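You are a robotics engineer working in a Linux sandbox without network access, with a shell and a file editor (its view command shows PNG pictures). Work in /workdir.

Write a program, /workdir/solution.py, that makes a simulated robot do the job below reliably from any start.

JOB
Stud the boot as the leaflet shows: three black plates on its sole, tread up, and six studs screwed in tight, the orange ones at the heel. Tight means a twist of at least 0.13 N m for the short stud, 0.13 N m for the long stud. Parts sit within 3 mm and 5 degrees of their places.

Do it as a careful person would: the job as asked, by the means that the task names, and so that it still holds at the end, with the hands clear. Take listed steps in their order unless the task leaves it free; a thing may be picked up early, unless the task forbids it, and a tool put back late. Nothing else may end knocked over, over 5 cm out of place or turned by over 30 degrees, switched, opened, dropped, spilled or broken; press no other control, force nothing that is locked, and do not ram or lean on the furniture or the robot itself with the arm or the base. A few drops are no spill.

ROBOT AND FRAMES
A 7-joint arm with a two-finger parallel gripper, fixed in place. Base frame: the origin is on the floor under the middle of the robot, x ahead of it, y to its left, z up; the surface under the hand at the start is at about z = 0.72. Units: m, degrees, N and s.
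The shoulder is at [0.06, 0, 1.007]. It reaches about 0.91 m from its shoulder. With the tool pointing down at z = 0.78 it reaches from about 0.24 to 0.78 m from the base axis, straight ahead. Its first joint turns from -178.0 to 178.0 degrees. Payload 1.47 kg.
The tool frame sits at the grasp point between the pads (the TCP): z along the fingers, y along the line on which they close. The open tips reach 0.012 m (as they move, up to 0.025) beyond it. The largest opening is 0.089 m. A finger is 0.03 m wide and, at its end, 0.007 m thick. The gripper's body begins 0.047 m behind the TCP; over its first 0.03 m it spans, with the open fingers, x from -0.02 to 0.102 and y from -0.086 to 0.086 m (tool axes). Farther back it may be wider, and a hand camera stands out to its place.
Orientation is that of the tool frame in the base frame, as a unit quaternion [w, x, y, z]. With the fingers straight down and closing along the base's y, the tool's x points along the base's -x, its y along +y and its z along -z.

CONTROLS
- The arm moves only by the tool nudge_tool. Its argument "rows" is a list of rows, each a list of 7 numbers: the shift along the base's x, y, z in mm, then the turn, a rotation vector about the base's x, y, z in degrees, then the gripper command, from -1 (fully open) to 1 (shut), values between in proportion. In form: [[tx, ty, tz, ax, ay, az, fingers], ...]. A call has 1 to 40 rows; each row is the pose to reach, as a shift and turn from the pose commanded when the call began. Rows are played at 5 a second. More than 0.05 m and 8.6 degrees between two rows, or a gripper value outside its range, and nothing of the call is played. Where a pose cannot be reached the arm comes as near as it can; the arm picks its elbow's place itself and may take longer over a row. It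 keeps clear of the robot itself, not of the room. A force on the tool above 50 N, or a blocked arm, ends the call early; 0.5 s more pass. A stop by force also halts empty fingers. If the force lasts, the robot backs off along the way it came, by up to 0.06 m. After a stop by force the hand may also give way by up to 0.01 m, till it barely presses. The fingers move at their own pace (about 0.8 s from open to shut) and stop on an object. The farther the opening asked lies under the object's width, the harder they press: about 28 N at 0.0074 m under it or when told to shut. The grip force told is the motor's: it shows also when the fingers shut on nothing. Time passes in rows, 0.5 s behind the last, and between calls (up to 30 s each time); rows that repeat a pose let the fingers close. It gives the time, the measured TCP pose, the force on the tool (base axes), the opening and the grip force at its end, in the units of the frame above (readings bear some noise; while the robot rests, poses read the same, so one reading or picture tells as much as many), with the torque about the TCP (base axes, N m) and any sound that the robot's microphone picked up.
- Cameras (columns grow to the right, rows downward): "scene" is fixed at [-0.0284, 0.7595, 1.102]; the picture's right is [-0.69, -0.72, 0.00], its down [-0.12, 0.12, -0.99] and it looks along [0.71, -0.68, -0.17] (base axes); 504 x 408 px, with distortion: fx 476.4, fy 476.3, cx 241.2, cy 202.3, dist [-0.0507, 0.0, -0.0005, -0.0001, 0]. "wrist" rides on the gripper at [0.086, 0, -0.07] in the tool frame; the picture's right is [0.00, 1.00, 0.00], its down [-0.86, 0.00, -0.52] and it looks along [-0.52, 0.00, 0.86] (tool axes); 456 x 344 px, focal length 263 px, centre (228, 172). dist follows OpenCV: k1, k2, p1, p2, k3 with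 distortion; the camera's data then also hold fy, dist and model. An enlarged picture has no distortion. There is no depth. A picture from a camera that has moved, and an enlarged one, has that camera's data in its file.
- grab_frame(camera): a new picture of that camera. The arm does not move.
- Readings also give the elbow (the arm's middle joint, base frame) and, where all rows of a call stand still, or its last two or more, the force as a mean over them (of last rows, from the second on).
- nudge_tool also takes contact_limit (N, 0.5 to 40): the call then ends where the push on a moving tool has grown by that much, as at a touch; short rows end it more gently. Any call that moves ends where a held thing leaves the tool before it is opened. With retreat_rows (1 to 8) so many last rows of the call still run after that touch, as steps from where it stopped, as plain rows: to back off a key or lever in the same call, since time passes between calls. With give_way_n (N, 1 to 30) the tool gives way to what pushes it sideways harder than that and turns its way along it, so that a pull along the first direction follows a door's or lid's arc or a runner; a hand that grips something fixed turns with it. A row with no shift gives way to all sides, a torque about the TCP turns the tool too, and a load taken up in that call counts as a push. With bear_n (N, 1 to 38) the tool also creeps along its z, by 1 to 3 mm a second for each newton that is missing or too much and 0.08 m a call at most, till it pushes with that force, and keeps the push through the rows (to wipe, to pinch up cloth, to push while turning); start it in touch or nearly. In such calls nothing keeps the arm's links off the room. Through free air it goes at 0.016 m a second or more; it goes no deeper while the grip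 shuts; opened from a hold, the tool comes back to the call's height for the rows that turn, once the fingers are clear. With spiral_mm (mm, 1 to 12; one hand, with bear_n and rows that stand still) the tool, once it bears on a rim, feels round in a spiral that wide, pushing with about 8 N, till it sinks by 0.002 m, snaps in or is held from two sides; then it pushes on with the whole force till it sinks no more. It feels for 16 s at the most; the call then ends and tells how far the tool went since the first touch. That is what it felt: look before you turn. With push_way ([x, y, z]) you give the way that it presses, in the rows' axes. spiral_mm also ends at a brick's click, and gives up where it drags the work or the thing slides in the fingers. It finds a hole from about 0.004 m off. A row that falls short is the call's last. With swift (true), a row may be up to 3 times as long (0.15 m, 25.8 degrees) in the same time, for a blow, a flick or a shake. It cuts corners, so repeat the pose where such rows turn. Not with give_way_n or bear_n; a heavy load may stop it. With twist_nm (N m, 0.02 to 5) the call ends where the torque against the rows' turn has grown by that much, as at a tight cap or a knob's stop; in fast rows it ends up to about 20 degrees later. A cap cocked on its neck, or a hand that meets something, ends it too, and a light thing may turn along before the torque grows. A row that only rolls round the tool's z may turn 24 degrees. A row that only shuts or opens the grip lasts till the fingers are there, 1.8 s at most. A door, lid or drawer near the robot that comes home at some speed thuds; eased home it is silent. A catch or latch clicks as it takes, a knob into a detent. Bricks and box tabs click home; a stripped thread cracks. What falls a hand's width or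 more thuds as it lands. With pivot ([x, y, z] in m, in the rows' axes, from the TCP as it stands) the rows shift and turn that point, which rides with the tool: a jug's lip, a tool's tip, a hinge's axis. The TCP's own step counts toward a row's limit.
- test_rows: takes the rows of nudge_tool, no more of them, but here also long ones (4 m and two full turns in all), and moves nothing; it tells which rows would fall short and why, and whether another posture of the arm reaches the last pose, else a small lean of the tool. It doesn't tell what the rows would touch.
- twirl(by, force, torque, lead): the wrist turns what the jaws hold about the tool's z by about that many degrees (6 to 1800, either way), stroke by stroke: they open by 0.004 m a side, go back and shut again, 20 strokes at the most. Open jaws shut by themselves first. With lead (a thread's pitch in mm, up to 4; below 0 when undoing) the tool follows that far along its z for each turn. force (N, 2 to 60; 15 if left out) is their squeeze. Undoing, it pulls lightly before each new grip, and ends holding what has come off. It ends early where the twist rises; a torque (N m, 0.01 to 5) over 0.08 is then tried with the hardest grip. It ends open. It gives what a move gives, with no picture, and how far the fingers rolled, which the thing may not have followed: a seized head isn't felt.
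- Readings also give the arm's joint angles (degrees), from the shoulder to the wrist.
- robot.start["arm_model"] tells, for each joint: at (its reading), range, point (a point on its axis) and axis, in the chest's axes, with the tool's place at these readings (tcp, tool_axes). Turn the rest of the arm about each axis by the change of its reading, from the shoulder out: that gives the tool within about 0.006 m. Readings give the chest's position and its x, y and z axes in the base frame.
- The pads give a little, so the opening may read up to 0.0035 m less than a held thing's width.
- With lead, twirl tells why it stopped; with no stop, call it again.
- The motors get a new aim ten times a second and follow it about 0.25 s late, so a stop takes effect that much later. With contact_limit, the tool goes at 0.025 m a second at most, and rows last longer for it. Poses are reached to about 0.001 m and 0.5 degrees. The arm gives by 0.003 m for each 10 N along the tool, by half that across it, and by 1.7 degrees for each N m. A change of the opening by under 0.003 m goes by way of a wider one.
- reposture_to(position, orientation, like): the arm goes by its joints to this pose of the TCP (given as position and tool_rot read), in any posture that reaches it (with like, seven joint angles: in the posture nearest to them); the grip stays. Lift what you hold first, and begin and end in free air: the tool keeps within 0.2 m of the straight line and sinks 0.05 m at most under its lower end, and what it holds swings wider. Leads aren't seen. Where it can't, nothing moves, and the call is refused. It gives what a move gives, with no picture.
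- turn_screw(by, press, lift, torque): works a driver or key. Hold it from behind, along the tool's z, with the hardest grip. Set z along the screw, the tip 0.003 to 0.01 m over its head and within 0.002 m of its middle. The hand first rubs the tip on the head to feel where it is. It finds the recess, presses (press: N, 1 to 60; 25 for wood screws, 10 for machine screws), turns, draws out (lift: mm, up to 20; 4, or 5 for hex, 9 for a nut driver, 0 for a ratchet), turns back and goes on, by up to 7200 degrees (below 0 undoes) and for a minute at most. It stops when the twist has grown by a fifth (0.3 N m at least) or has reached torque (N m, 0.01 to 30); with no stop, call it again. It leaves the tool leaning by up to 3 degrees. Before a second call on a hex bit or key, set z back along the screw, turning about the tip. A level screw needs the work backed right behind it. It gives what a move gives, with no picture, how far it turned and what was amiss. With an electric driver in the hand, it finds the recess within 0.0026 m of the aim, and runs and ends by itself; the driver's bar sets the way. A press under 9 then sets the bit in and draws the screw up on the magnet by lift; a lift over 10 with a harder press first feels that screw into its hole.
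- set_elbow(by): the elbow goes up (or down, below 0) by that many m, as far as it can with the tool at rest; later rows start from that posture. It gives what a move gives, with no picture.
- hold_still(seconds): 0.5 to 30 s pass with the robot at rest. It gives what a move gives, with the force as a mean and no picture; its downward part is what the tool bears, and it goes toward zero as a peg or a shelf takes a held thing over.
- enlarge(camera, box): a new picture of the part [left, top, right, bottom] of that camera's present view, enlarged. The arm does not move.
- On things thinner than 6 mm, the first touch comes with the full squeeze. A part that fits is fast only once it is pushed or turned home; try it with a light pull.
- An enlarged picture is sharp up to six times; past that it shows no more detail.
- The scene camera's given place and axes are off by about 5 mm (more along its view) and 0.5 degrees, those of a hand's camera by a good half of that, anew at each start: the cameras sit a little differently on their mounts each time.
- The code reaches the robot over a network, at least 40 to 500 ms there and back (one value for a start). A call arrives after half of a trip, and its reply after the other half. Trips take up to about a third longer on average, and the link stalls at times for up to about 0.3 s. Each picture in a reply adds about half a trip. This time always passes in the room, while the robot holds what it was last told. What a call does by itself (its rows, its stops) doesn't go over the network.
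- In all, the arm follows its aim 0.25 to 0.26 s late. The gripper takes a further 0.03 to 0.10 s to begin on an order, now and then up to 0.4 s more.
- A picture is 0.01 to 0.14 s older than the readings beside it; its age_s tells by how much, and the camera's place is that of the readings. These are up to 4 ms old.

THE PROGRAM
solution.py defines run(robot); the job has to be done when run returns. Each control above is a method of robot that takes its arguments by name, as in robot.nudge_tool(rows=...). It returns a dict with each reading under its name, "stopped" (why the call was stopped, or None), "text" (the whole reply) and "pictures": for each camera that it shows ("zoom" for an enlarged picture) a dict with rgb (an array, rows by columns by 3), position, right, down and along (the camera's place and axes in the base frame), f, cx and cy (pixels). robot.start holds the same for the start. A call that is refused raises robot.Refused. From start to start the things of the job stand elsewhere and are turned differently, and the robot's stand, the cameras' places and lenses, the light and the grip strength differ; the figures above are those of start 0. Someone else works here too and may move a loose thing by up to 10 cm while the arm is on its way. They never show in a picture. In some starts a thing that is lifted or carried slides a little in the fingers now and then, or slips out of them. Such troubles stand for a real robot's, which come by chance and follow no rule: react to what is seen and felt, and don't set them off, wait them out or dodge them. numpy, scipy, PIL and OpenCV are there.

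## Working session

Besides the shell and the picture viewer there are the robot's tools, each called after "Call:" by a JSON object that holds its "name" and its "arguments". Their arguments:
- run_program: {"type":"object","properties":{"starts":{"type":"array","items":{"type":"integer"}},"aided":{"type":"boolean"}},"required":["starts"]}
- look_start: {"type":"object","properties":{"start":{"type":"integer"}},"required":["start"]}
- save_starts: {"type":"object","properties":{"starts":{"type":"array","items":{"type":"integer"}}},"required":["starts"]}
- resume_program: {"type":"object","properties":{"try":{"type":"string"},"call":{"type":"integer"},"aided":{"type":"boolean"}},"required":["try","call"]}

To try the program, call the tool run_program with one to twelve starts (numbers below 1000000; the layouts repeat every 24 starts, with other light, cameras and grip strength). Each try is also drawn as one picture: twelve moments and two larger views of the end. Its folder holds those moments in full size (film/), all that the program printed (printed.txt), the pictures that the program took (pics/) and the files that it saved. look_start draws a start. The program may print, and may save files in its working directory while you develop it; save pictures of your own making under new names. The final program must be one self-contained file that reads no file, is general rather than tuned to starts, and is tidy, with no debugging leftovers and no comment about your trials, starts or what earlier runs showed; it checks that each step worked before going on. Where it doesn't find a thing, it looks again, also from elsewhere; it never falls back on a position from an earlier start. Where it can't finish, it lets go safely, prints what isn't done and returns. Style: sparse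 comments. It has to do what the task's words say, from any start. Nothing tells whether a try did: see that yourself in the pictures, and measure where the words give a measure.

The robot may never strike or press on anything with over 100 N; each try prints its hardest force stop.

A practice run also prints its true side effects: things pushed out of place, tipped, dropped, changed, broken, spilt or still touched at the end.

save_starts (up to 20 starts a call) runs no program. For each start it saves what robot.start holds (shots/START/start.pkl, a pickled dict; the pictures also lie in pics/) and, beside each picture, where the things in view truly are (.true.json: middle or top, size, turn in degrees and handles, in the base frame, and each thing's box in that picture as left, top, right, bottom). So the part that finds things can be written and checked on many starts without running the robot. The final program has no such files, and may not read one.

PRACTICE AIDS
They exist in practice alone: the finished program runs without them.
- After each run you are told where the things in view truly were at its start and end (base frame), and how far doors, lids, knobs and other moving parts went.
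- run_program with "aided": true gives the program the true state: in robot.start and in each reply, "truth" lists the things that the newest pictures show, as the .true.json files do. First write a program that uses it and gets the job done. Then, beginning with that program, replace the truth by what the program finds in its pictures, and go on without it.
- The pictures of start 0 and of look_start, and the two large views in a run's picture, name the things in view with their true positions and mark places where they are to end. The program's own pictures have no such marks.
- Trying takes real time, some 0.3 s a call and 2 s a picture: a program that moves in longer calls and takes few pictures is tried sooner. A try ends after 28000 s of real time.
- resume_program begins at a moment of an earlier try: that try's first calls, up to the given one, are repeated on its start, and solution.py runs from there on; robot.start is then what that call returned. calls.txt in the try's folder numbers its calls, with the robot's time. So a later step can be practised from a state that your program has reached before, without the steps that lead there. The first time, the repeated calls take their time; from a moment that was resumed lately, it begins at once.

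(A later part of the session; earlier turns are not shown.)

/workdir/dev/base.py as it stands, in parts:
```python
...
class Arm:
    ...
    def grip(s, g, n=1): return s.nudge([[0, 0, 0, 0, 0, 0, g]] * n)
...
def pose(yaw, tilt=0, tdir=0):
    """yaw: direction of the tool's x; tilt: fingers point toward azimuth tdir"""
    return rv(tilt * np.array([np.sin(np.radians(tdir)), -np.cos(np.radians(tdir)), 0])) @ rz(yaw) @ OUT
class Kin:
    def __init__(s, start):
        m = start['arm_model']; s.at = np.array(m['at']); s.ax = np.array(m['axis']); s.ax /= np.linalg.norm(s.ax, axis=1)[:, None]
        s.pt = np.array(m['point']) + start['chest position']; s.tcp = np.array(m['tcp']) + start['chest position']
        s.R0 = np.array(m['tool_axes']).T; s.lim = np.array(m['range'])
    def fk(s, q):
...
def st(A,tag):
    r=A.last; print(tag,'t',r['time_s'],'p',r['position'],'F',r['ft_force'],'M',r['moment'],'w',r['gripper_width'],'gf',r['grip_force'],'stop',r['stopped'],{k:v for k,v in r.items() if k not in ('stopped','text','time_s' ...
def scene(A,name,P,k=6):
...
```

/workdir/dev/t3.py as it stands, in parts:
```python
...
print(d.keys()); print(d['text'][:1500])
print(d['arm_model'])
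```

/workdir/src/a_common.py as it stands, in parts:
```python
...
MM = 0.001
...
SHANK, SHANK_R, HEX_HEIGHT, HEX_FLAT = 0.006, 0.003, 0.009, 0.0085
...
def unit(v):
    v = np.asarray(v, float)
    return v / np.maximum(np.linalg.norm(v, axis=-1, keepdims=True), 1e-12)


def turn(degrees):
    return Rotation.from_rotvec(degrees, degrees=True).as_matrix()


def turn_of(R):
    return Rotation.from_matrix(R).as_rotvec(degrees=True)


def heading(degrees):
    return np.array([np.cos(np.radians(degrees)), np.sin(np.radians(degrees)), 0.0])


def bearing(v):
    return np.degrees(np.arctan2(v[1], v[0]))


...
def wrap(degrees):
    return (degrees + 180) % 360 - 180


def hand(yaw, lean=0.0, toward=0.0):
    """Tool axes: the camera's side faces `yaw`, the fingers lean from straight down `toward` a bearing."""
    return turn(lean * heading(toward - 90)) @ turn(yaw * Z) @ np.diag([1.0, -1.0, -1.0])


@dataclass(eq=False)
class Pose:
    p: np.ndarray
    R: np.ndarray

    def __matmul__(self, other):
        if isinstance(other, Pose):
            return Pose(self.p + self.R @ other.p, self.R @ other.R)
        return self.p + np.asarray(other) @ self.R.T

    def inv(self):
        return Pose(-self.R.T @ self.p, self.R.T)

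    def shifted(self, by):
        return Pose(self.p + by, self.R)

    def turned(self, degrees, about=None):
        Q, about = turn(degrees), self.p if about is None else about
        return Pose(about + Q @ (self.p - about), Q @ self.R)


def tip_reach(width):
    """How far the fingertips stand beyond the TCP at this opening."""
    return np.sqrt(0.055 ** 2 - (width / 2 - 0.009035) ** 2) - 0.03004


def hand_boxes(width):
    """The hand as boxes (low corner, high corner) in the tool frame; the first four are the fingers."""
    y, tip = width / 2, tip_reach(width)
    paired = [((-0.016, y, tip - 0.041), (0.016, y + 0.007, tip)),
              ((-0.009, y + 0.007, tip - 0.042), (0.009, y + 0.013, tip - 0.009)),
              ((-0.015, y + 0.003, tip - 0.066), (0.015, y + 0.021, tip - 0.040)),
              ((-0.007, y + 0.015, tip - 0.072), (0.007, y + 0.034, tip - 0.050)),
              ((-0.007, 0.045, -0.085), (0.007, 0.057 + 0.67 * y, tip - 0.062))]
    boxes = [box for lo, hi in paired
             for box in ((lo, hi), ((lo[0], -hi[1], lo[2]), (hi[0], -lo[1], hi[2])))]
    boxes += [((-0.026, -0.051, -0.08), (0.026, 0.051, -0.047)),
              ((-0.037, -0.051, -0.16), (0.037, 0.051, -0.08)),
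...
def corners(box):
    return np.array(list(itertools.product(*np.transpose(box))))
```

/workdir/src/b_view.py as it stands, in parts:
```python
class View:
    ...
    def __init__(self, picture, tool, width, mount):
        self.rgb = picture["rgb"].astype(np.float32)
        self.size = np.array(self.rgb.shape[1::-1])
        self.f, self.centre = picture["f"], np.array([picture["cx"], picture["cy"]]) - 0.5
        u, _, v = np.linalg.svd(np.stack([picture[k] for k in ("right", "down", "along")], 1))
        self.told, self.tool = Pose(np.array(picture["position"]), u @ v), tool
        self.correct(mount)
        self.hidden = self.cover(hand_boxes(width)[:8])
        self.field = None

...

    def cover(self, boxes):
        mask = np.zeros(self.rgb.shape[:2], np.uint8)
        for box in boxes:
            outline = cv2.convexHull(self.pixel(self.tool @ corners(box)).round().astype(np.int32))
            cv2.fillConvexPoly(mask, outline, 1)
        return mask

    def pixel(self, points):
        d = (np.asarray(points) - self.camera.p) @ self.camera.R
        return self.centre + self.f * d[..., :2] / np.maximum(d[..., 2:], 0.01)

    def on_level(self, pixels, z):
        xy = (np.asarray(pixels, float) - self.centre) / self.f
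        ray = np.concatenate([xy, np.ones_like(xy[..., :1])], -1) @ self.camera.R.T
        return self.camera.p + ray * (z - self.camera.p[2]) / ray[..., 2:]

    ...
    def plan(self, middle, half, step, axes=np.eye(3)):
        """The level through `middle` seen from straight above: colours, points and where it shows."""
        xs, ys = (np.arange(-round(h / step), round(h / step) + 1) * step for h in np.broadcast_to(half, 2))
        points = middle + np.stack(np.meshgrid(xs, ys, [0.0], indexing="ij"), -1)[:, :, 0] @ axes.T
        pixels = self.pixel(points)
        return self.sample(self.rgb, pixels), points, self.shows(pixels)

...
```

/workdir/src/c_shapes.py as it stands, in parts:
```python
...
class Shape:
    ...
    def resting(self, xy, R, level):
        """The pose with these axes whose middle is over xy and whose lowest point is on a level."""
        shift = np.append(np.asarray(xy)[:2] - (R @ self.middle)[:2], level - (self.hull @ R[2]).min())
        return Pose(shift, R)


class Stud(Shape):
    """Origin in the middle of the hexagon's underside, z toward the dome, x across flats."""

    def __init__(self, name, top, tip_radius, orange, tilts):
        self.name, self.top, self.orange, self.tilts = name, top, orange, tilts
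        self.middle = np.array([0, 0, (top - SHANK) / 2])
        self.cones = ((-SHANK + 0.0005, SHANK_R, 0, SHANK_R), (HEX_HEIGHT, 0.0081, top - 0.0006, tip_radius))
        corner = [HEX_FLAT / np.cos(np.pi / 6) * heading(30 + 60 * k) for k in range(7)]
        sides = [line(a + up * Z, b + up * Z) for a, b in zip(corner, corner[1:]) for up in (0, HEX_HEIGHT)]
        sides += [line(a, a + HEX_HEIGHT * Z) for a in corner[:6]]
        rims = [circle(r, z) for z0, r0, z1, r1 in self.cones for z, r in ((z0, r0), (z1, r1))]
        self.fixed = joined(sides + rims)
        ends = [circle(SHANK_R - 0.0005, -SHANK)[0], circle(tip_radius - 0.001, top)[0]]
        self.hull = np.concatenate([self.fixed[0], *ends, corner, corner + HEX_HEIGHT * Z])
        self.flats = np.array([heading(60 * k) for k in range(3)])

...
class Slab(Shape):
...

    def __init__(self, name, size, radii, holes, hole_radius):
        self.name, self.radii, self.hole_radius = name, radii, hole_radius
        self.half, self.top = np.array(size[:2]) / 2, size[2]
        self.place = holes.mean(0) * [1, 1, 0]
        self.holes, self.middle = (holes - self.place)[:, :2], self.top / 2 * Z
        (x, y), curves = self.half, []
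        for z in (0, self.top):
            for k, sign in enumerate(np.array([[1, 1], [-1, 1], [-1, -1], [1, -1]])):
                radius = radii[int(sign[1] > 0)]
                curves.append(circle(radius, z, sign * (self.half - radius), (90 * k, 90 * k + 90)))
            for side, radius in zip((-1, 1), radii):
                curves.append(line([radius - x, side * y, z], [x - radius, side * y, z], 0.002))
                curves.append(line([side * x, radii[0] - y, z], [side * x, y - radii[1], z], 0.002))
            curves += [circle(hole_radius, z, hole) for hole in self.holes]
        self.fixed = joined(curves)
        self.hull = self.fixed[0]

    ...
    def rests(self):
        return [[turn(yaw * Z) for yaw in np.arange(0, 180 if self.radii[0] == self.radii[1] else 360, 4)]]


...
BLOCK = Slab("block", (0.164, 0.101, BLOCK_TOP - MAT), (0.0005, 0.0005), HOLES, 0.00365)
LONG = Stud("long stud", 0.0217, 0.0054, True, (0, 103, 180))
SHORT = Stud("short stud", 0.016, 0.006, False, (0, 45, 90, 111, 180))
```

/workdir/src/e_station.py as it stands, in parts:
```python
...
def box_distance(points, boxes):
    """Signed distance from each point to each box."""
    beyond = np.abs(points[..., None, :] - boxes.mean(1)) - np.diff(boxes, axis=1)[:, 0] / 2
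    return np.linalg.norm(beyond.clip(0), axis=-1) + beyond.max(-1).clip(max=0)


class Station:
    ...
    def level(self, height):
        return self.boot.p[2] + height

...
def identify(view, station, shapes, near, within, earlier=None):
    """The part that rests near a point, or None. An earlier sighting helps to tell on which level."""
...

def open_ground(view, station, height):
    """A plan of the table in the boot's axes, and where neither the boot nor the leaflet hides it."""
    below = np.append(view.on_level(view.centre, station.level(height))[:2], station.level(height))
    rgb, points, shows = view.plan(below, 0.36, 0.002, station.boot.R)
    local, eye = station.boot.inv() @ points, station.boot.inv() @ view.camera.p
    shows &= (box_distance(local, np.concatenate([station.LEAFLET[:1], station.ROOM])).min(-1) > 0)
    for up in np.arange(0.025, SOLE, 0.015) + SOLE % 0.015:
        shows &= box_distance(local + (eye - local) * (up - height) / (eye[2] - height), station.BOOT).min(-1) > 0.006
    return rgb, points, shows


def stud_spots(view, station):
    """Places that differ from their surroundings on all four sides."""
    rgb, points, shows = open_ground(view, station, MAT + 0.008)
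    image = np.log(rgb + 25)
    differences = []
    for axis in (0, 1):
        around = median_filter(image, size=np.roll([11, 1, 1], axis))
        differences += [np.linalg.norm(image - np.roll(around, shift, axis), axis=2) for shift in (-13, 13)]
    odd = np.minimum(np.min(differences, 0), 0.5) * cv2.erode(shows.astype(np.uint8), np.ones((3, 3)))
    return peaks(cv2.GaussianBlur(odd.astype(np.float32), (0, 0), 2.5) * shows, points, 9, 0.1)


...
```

View /workdir/pics/a.png

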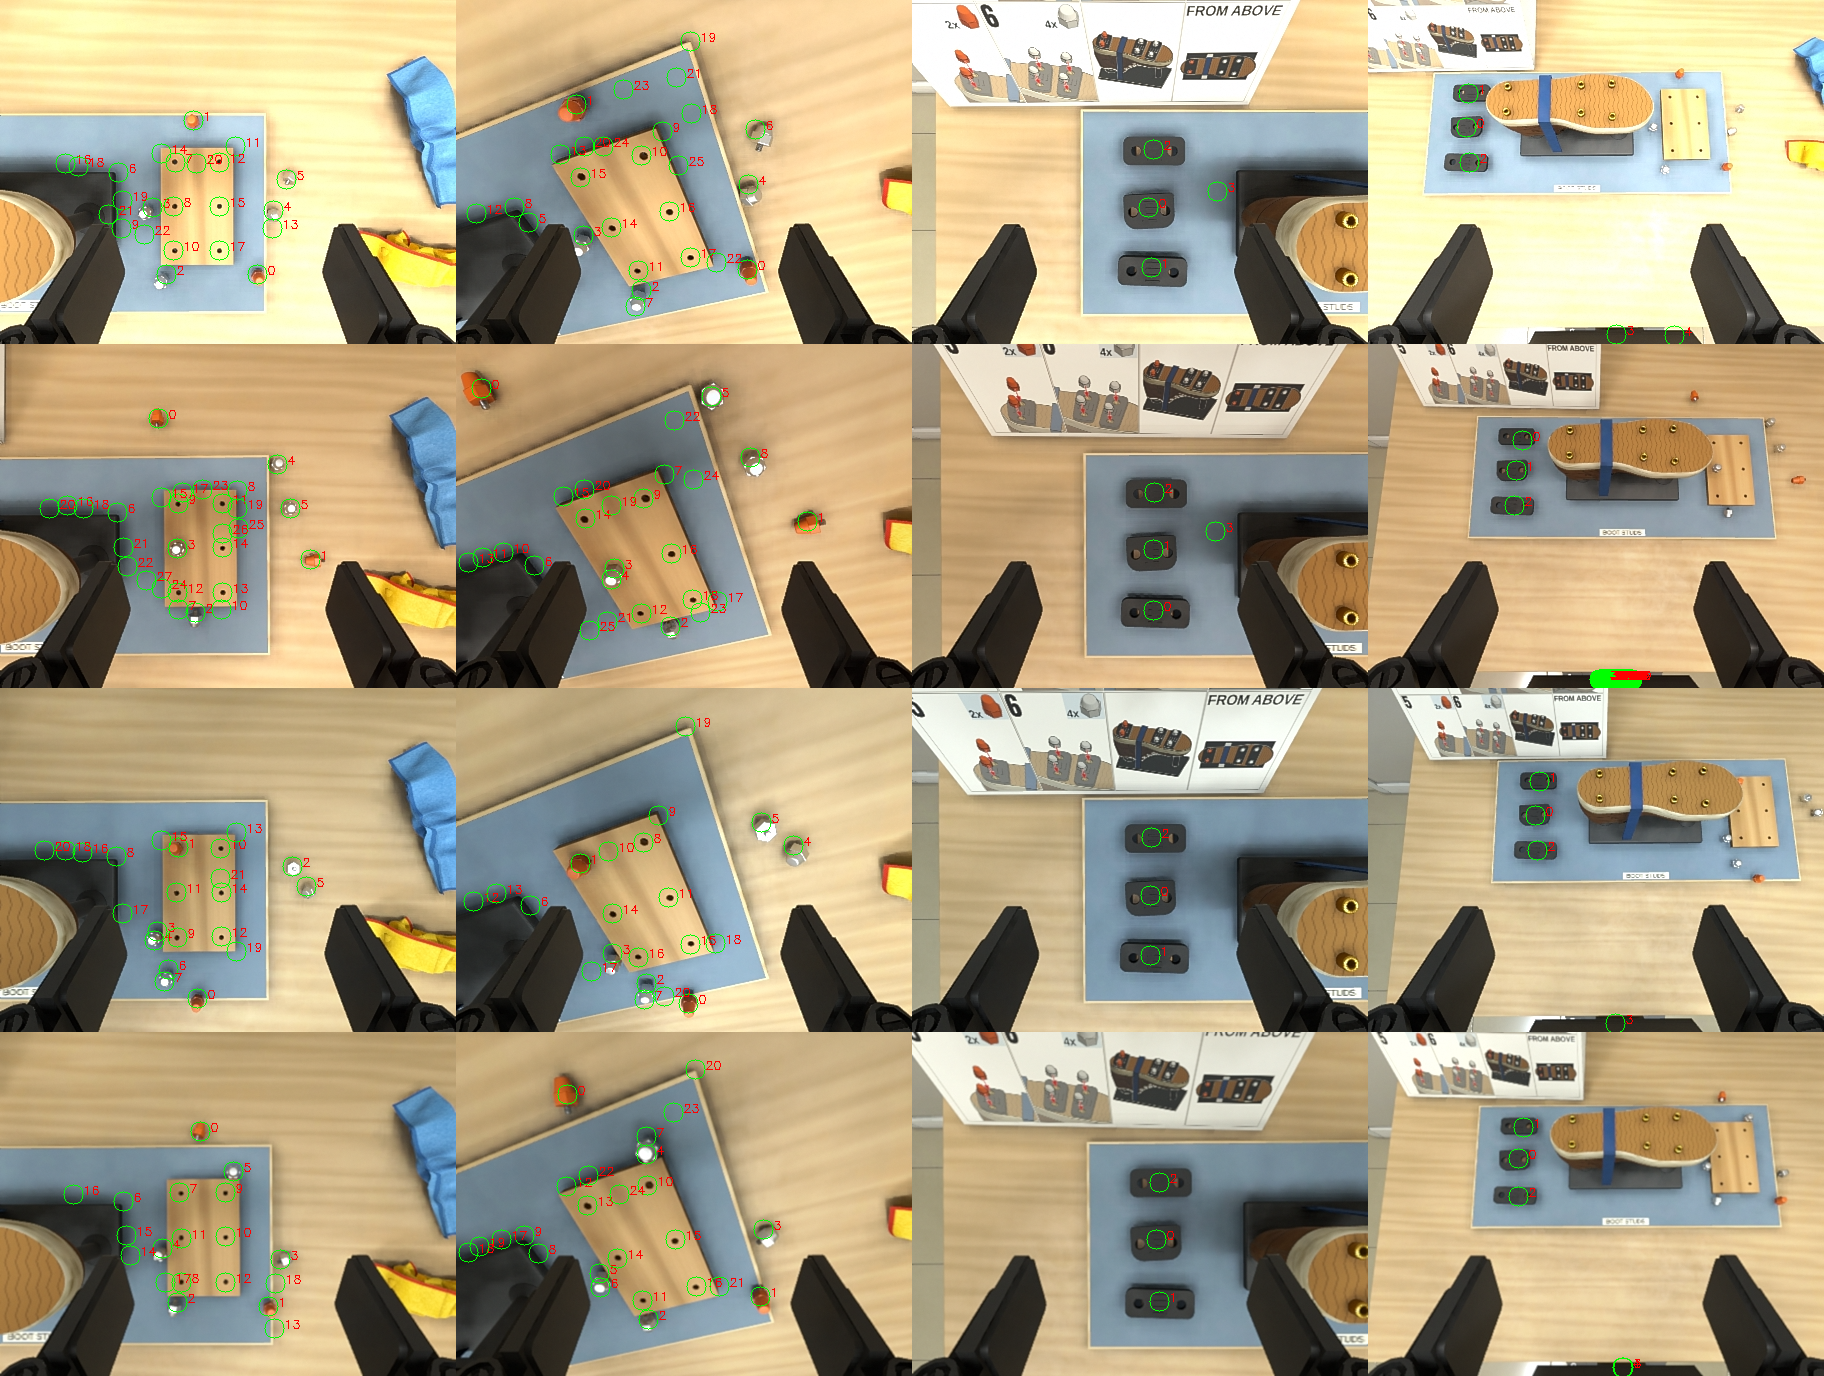

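```bash
cd /workdir
python3 - <<'E'
s=open('/workdir/src/a_common.py').read()
a=s.index("@dataclass(eq=False)\nclass Pose"); b=s.index("def tip_reach")
s=s[:a]+'''@dataclass(eq=False)
class Pose:
    """A position and axes, or a stack of them."""

    p: np.ndarray
    R: np.ndarray

    def __matmul__(self, other):
        if isinstance(other, Pose):
            return Pose(self @ other.p, self.R @ other.R)
        return self.p + (self.R @ np.asarray(other)[..., None])[..., 0]

    def __getitem__(self, index):
        return Pose(self.p[index], self.R[index])

    def inv(self):
        back = np.swapaxes(self.R, -1, -2)
        return Pose(-(back @ self.p[..., None])[..., 0], back)

    def shifted(self, by):
        p = self.p + by
        return Pose(p, np.broadcast_to(self.R, p.shape + (3,)))

    def turned(self, degrees, about=None):
        Q, about = turn(degrees), self.p if about is None else about
        return Pose(about + Q @ (self.p - about), Q @ self.R)

    def gap(self, other):
        """Distance and angle to another pose."""
        return np.linalg.norm(other.p - self.p), np.linalg.norm(turn_of(other.R @ self.R.T))


def stacked(poses):
    return Pose(np.array([pose.p for pose in poses]), np.array([pose.R for pose in poses]))


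'''+s[b:]
s=s.replace('''def turn(degrees):
    return Rotation.from_rotvec(degrees, degrees=True).as_matrix()


def turn_of(R):
    return Rotation.from_matrix(R).as_rotvec(degrees=True)


def heading(degrees):
    return np.array([np.cos(np.radians(degrees)), np.sin(np.radians(degrees)), 0.0])
''','''def turn(degrees):
    return Rotation.from_rotvec(np.array(degrees, float), degrees=True).as_matrix()


def turn_of(R):
    return Rotation.from_matrix(np.array(R)).as_rotvec(degrees=True)


def heading(degrees):
    a = np.radians(degrees)
    return np.stack([np.cos(a), np.sin(a), 0 * a], -1)
''')
s=s.replace("return np.degrees(np.arctan2(v[1], v[0]))","return np.degrees(np.arctan2(v[..., 1], v[..., 0]))")
s=s.replace('''def hand(yaw, lean=0.0, toward=0.0):
    """Tool axes: the camera's side faces `yaw`, the fingers lean from straight down `toward` a bearing."""
    return turn(lean * heading(toward - 90)) @ turn(yaw * Z) @ np.diag([1.0, -1.0, -1.0])''','''def hand(yaw, lean=0.0):
    """Tool axes: the camera's side faces `yaw`, and the fingers lean that way from straight down."""
    return turn(np.multiply.outer(yaw, Z)) @ turn(np.multiply.outer(lean, -Y)) @ np.diag([1.0, -1.0, -1.0])''')
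open('/workdir/src/a_common.py','w').write(s)

s=open('/workdir/src/b_view.py').read()
s=s.replace("self.hidden = self.cover(hand_boxes(width)[:8])","self.hidden = np.zeros(self.rgb.shape[:2], np.uint8)\n        self.hide(tool, hand_boxes(width)[:8])")
a=s.index("    def cover(self"); b=s.index("    def pixel(")
s=s[:a]+'''    def hide(self, frame, boxes):
        for box in boxes:
            outline = cv2.convexHull(self.pixel(frame @ corners(box)).round().astype(np.int32))
            cv2.fillConvexPoly(self.hidden, outline, 1)

'''+s[b:]
open('/workdir/src/b_view.py','w').write(s)

s=open('/workdir/src/e_station.py').read()
a=s.index("def open_ground"); b=s.index("def stud_spots")
s=s[:a]+'''def open_ground(view, station, height):
    """A plan of the table in the boot's axes, and where nothing hides it."""
    view.hide(station.boot, station.BOOT + [[-0.004], [0.004]])
    rgb, points, shows = view.plan(view.on_level(view.centre, station.level(height)), 0.34, 0.002, station.boot.R)
    beyond = np.concatenate([station.LEAFLET[:1], station.ROOM[:2]])
    local = station.boot.inv() @ points
    return rgb, points, shows & (box_distance(local, beyond).min(-1) > 0) & (points[..., 0] > NEAREST)


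'''+s[b:]
s=s.replace("@dataclass(eq=False)\nclass Sighting","NEAREST = 0.24\n\n\n@dataclass(eq=False)\nclass Sighting")
open('/workdir/src/e_station.py','w').write(s)
E
cat > src/f_plan.py <<'E'
class Chain:
    """The arm's kinematics, for one posture or a stack of them."""

    def __init__(self, start):
        model, chest = start["arm_model"], Pose(np.array(start["chest position"]), np.transpose(start["chest axes"]))
        self.at, self.limits = np.array(model["at"]), np.array(model["range"])
        self.points, self.axes = chest @ model["point"], unit(model["axis"]) @ chest.R.T
        self.tool = chest @ Pose(np.array(model["tcp"]), np.transpose(model["tool_axes"]))
        self.cross = np.cross(np.eye(3), self.axes[:, None])

    def forward(self, q):
        """The tool's pose, and a point on each joint's axis with its direction."""
        a = np.radians(q - self.at)[..., None, None]
        turns = np.eye(3) + np.sin(a) * self.cross + (1 - np.cos(a)) * (self.cross @ self.cross)
        link, points, axes = Pose(np.zeros(3), np.eye(3)), [], []
        for Q, point, axis in zip(np.moveaxis(turns, -3, 0), self.points, self.axes):
            link = link @ Pose(point - Q @ point, Q)
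            points.append(link @ point)
            axes.append(link.R @ axis)
        return link @ self.tool, np.stack(points, -2), np.stack(axes, -2)

    def converge(self, q, goal, steps, moving=1.0):
        """Damped least squares toward the goal; returns the posture and whether it got there."""
        for _ in range(steps):
            tool, points, axes = self.forward(q)
            error = np.concatenate([goal.p - tool.p, 0.3 * np.radians(turn_of(goal.R @ tool.inv().R))], -1)
            JT = np.concatenate([np.cross(axes, tool.p[..., None, :] - points), 0.3 * axes], -1) * np.c_[moving]
            gram = np.swapaxes(JT, -1, -2) @ JT + 1e-4 * np.eye(6)
            dq = np.degrees(JT @ np.linalg.solve(gram, error[..., None]))[..., 0]
            q = q + dq / np.maximum(1, np.abs(dq).max(-1, keepdims=True) / 20)
        return q, np.abs(error).max(-1) < 0.0005

    def postures(self, goals):
        """For each goal the easiest posture with the elbow up, and its strain."""
        wrists = goals @ (-0.25 * Z)
        best, least = np.zeros((len(wrists), 7)), np.full(len(wrists), np.inf)
        for roll, bend in ((0, 80), (80, 60), (-80, 60), (0, -40)):
            q = np.tile([0.0, 10, 0, 90, roll, bend, 0], (len(wrists), 1))
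            q[:, 0] = bearing(wrists - self.points[0])
            q[:, 6] = bearing((self.forward(q)[0].inv().R @ goals.R)[..., 0])
            q, there = self.converge(q, goals, 20, [1, 1, 0, 1, 1, 1, 1])
            q = wrap(q)
            strain = np.where(there, self.strain(q), np.inf)
            best[strain < least] = q[strain < least]
            least = np.minimum(strain, least)
        return best, least

    def strain(self, q):
        """Grows near a straight elbow, a straight wrist or a joint's end; infinite where the arm shouldn't be."""
        spare = np.minimum(q - self.limits[:, 0], self.limits[:, 1] - q).min(-1)
        room = np.stack([q[..., 3] - 34, np.abs(q[..., 5]) - 14, 140 - q[..., 5], spare - 4], -1)
        strain = np.square((1 - room / 18).clip(0)).sum(-1) + 0.3 * (q[..., 5] < 0) + np.abs(q[..., 4]) / 300
        return np.where(room.min(-1) > 0, strain, np.inf)


def separation(frames, boxes, obstacles):
    """For each frame, how far its boxes at least stay from the obstacles."""
    own = np.swapaxes(frames.R, 1, 2)
    fixed = np.broadcast_to(np.eye(3), own.shape)
    axes = np.concatenate([fixed, own, unit(np.cross(fixed[:, :, None], own[:, None]).reshape(-1, 9, 3))], 1)
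    axes, local = axes.astype(np.float32), (axes @ frames.R).astype(np.float32)
    middles, halves = (np.float32(v.T) for v in (obstacles.mean(1), np.diff(obstacles, axis=1)[:, 0] / 2))
    offset, reach = axes @ middles - axes @ np.float32(frames.p[..., None]), np.abs(axes) @ halves
    least = np.full(len(axes), np.inf)
    for low, high in np.float32(boxes):
        gaps = np.abs(offset - local @ (high + low)[:, None] / 2) - reach - np.abs(local) @ (high - low)[:, None] / 2
        least = np.minimum(least, gaps.max(1).min(1))
    return least


@dataclass(eq=False)
class Approach:
    """A way in to a pose: the posture to start from, and the poses from there to the goal."""

    posture: np.ndarray
    standoff: Pose
    above: Pose
    goal: Pose


class Planner:
    def __init__(self, chain, station):
        self.chain, self.station = chain, station

    def clearance(self, q, tools, boxes, obstacles):
        to_boot, points = self.station.boot.inv(), self.chain.forward(q)[1]
        forearm = points[:, 5, None] + np.linspace(0, 0.8, 6)[:, None] * (points[:, 3] - points[:, 5])[:, None]
        arm = box_distance(to_boot @ forearm, obstacles).min((1, 2)) - 0.06
        return np.minimum(arm, separation(to_boot @ tools, boxes, obstacles))

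    def ranked(self, tools, costs, boxes, obstacles, margin, now, most=150):
        """The reachable ones of these poses, best first, as (index, posture, cost)."""
        order = np.argsort(costs)[:np.isfinite(costs).sum()]
        if len(order):
            order = order[separation(self.station.boot.inv() @ tools[order], boxes, obstacles) > margin][:most]
        if not len(order):
            return []
        q, strain = self.chain.postures(tools[order])
        total = costs[order] + 2 * strain + np.abs(q - now).max(1) / 400
        total[self.clearance(q, tools[order], boxes, obstacles) <= margin] = np.inf
        return [(order[k], q[k], total[k]) for k in np.argsort(total) if np.isfinite(total[k])]

    def approach(self, goal, posture, boxes, obstacles, distance):
        """A clear, straight way down to the goal from free air, or None."""
        above, best = goal.shifted(0.012 * Z), (0.009, None)
        away = unit((goal.p - self.station.boot.p) * [1, 1, 0])
        for way in (Z, -goal.R[:, 2], Z + 0.5 * away, Z - 0.5 * heading(bearing(goal.p))):
            path = above.shifted(np.linspace(0, distance - 0.012, 6)[:, None] * unit(way))
            q, postures = posture, []
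            for k in range(6):
                q, there = self.chain.converge(q, path[k], 4)
                postures.append(q)
            if there and np.isfinite(self.chain.strain(np.array(postures))).all():
                room = self.clearance(np.array(postures), path, boxes, obstacles)
                if room.min() > 0.0005 and room[-1] > best[0] + 0.001:
                    best = room[-1], Approach(q, path[-1], above, goal)
                if best[0] > 0.015:
                    break
        return best[1]

    def route(self, start, end, boxes):
        """Postures to pass through so that the arm clears everything on its way, or None."""
        obstacles = self.station.obstacles()

        def room(q):
            return self.clearance(q, self.chain.forward(q)[0], boxes, obstacles)

        def clear(a, b):
            q = np.linspace(a, b, 3 + int(np.abs(b - a) @ [2, 2, 1, 1.5, 0.7, 0.7, 0.3] / 2))
            p = self.chain.forward(q)[0].p
            stray = np.linalg.norm(p - np.linspace(p[0], p[-1], len(p)), axis=1).max()
            gaps = room(q)
            from_ends = np.minimum(*(np.linalg.norm(p - p[k], axis=1) * 0.15 + gaps[k] - 0.003 for k in (0, -1)))
            return (stray < 0.17 and p[:, 2].min() > p[[0, -1], 2].min() - 0.04
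                    and (gaps > np.minimum(from_ends, 0.02)).all())

        def raised(q, by):
            return q + by * np.array([0, -1, 0, 0, 0, 0, 0])

        options = [[]] + [[raised(start + share * (end - start), by)]
                          for by in (8, 16, 28) for share in (0.5, 0.2, 0.8, 0, 1)]
        options += [[raised(start, a), raised(end, b)] for a, b in
                    sorted(itertools.product((8, 16, 28, 40), repeat=2), key=sum)]
        options += [[raised(start, by), raised((start + end) / 2, by), raised(end, by)] for by in (16, 28, 40)]
        for stops in options:
            legs = [start, *stops, end]
            if (not stops or room(np.array(stops)).min() > 0.02) and all(map(clear, legs, legs[1:])):
                return legs[1:]
        return None
E
cat > src/g_grips.py <<'E'
@dataclass(eq=False)
class Grips:
    """Ways to hold a part: its pose in the tool frame, its width there, and how well the pads hold it."""

    poses: Pose
    width: float
    hold: np.ndarray
    kind: np.ndarray


def pad_places(shape):
    """Where pads can press: (closing direction, width, middle, patch of contact points, quality)."""
    def patch(across, half_width, half_height):
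        return np.array([a * across + b * Z for a in np.linspace(-half_width, half_width, 5)
                         for b in np.linspace(-half_height, half_height, 5)])

    if isinstance(shape, Slab):
        return [(axis, 2 * half, shape.middle, patch(np.cross(axis, Z), 0.011, 0.003), quality)
                for axis, half, quality in ((Y, shape.half[1], 1.0), (X, shape.half[0], 0.7)) if half < 0.042]
    middle = HEX_HEIGHT / 2 * Z
    flats = [(heading(a), 2 * HEX_FLAT, middle, patch(heading(a + 90), 0.004, 0.0036), 1.0) for a in (0, 60, 120)]
    edges = [(heading(a), 2.31 * HEX_FLAT, middle, patch(X, 0, 0.0036), 0.7) for a in (30, 90, 150)]
    return flats + edges + [(Z, shape.top + SHANK, shape.middle, patch(X, 0.001, 0), 0.45)]


def grips_for(part):
    """Yields the grips on a part that come from above, one Grips for each closing direction."""
    for closing, width, middle, patch, quality in pad_places(part.shape):
        if abs(part.pose.R[2] @ closing) > 0.45:
            continue
        start = X if closing[2] else -Z
        along = turn(np.outer(np.arange(0, 360, 5), closing)) @ start
        along = along[along @ part.pose.R[2] < -0.5]
        R = np.array([[np.cross(side * closing, z), side * closing, z] for z in along for side in (-1, 1)])
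        places = np.array([[x * MM, 0, tip_reach(width) - depth * MM]
                           for x in range(-14, 15, 2) for depth in np.arange(-2.5, 8, 1)])
        kind, place = np.indices((len(R), len(places))).reshape(2, -1)
        poses = Pose(places[place] - R[kind] @ middle, R[kind])
        x, _, z = np.moveaxis(poses[:, None] @ (middle + patch), -1, 0)
        covered = np.minimum(0.015 - np.abs(x), tip_reach(width) - z) / 0.002
        hold = quality * covered.clip(0, 1).mean(1)
        good = hold > 0.3
        yield Grips(poses[good], width, hold[good], kind[good])


def slant(grip):
    """The angle between the part's z and the way back up the fingers, positive toward the camera."""
    return np.degrees(np.arctan2(grip.R[..., 0, 2], -grip.R[..., 2, 2]))


def lowest(points, lean):
    """The height of the lowest of these tool-frame points when the hand leans so."""
    a = np.radians(lean)[..., None]
    return (points[..., 0] * np.sin(a) - points[..., 2] * np.cos(a)).min(-1)


def finger_height(width, lean):
    return lowest(corners(hand_boxes(width)[0]), lean)


def ready_to_screw(grip, slack=0.0):
    """Whether a stud sits square in the middle of the fingertips, gripped across its flats."""
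    proud = grip.p[..., 2] - tip_reach(2 * HEX_FLAT)
    return ((np.abs(grip.p[..., 0]) < 0.0003 + slack * MM) & (np.abs(slant(grip)) < 0.5 + 2 * slack)
            & (np.abs(proud - 0.003) < 0.0003 + 1.2 * slack * MM)
            & (np.abs(wrap(6 * bearing(grip.R[..., 1, :]))) < 6 + 60 * slack))


def into_hole(grip, width):
    """Standing a stud in a hole: the hand's lean, the height of the stud's origin over the rim, and a cost."""
    lean = np.clip(slant(grip), -35, 74)
    left = np.radians(np.abs(slant(grip) - lean))
    height = np.maximum(HEX_FLAT * np.sin(left) + 0.0002,
                        lowest(grip.p[..., None, :], lean) - finger_height(width, lean) + 0.0008)
    depth = SHANK * np.cos(left) - height
    possible = (depth > 0.0025) & (np.abs(grip.R[..., 1, 2]) < 0.1)
    return lean, height, np.where(possible, (SHANK - depth) / 0.003 + np.abs(lean) / 150, np.inf)


def onto_ground(shape, grip, width):
    """Laying a part down: the hand's lean, the TCP's height over the ground, and a cost."""
    rest = shape.lying * np.sign(slant(grip))
    lean = np.where(np.abs(grip.R[..., 1, 2]) > 0.9, 0.0, np.clip(slant(grip) - rest, -40, 55))
    left = np.abs(np.degrees(np.arccos(lowest(grip.R[..., None, :, 2], lean).clip(-1, 1))) - shape.lying)
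    part = lowest(grip[..., None, :] @ shape.hull[::3] if False else grip.p[..., None, :] + shape.hull[::3] @ grip.inv().R, lean)
    height = -np.minimum(part - 0.0003, finger_height(width, lean) - 0.001)
    return lean, height, (height + part) / 0.003 + left / 15 + np.abs(lean) / 60
E
sed -i 's/    part = lowest(grip\[..., None, :\] @ shape.hull\[::3\] if False else grip.p/    part = lowest(grip.p/' src/g_grips.py
python3 - <<'E'
s=open('/workdir/src/c_shapes.py').read()
s=s.replace("def __init__(self, name, top, tip_radius, orange, tilts):\n        self.name, self.top, self.orange, self.tilts = name, top, orange, tilts",
"symmetry = 60\n\n    def __init__(self, name, top, tip_radius, orange, lying, tilts):\n        self.name, self.top, self.orange, self.lying, self.tilts = name, top, orange, lying, (0, lying, *tilts, 180)")
s=s.replace("True, (0, 103, 180))","True, 103, ())").replace("False, (0, 45, 90, 111, 180))","False, 90, (45, 111))")
s=s.replace("""    def __init__(self, name, size, radii, holes, hole_radius):
        self.name, self.radii, self.hole_radius = name, radii, hole_radius
""","""    lying = 0

    def __init__(self, name, size, radii, holes, hole_radius):
        self.name, self.radii, self.hole_radius = name, radii, hole_radius
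        self.symmetry = 180 if radii[0] == radii[1] else 360
""")
s=s.replace("np.arange(0, 180 if self.radii[0] == self.radii[1] else 360, 4)","np.arange(0, self.symmetry, 4)")
s=s.replace("""        return Pose(shift, R)
""","""        return Pose(shift, R)

    def twins(self, pose):
        \"\"\"The poses in which the part looks the same.\"\"\"
        return [Pose(pose.p, pose.R @ turn(a * Z)) for a in range(0, 360, self.symmetry)]

    def like(self, pose, other):
        return min(self.twins(pose), key=lambda twin: twin.gap(other)[1])
""")
open('/workdir/src/c_shapes.py','w').write(s)
E
python3 dev/t5.py | head -8
```

```text
8 s0 [1, 1, 10, 10, 7, 6, 68, 62, 39, 42, 45, 68, 68, 18, 63, 78, 131, 64, 113, 36, 59, 31] 0.28
8 s1 [3, 3, 11, 9, 16, 57, 14, 18, 74, 73, 65, 42, 107, 46, 38, 64, 78, 64, 66, 99, 33, 86, 35, 44, 38, 75] 0.27
8 p [2, 3, 1, 94] 0.16
8 over [2, 9, 5] 0.17
    short stud 0 ('short stud', 0, array([-0.9,  0.3, -0.3])) 1.22
    short stud 0 ('short stud', 0, array([-0.9,  0.8, -0.3])) 0.84
    short stud 0 ('short stud', 0, array([-0.5,  0.1, -0.3])) 1.04
    short stud 0 ('short stud', 0, array([-0.5,  0.4, -0.3])) 1.12
```

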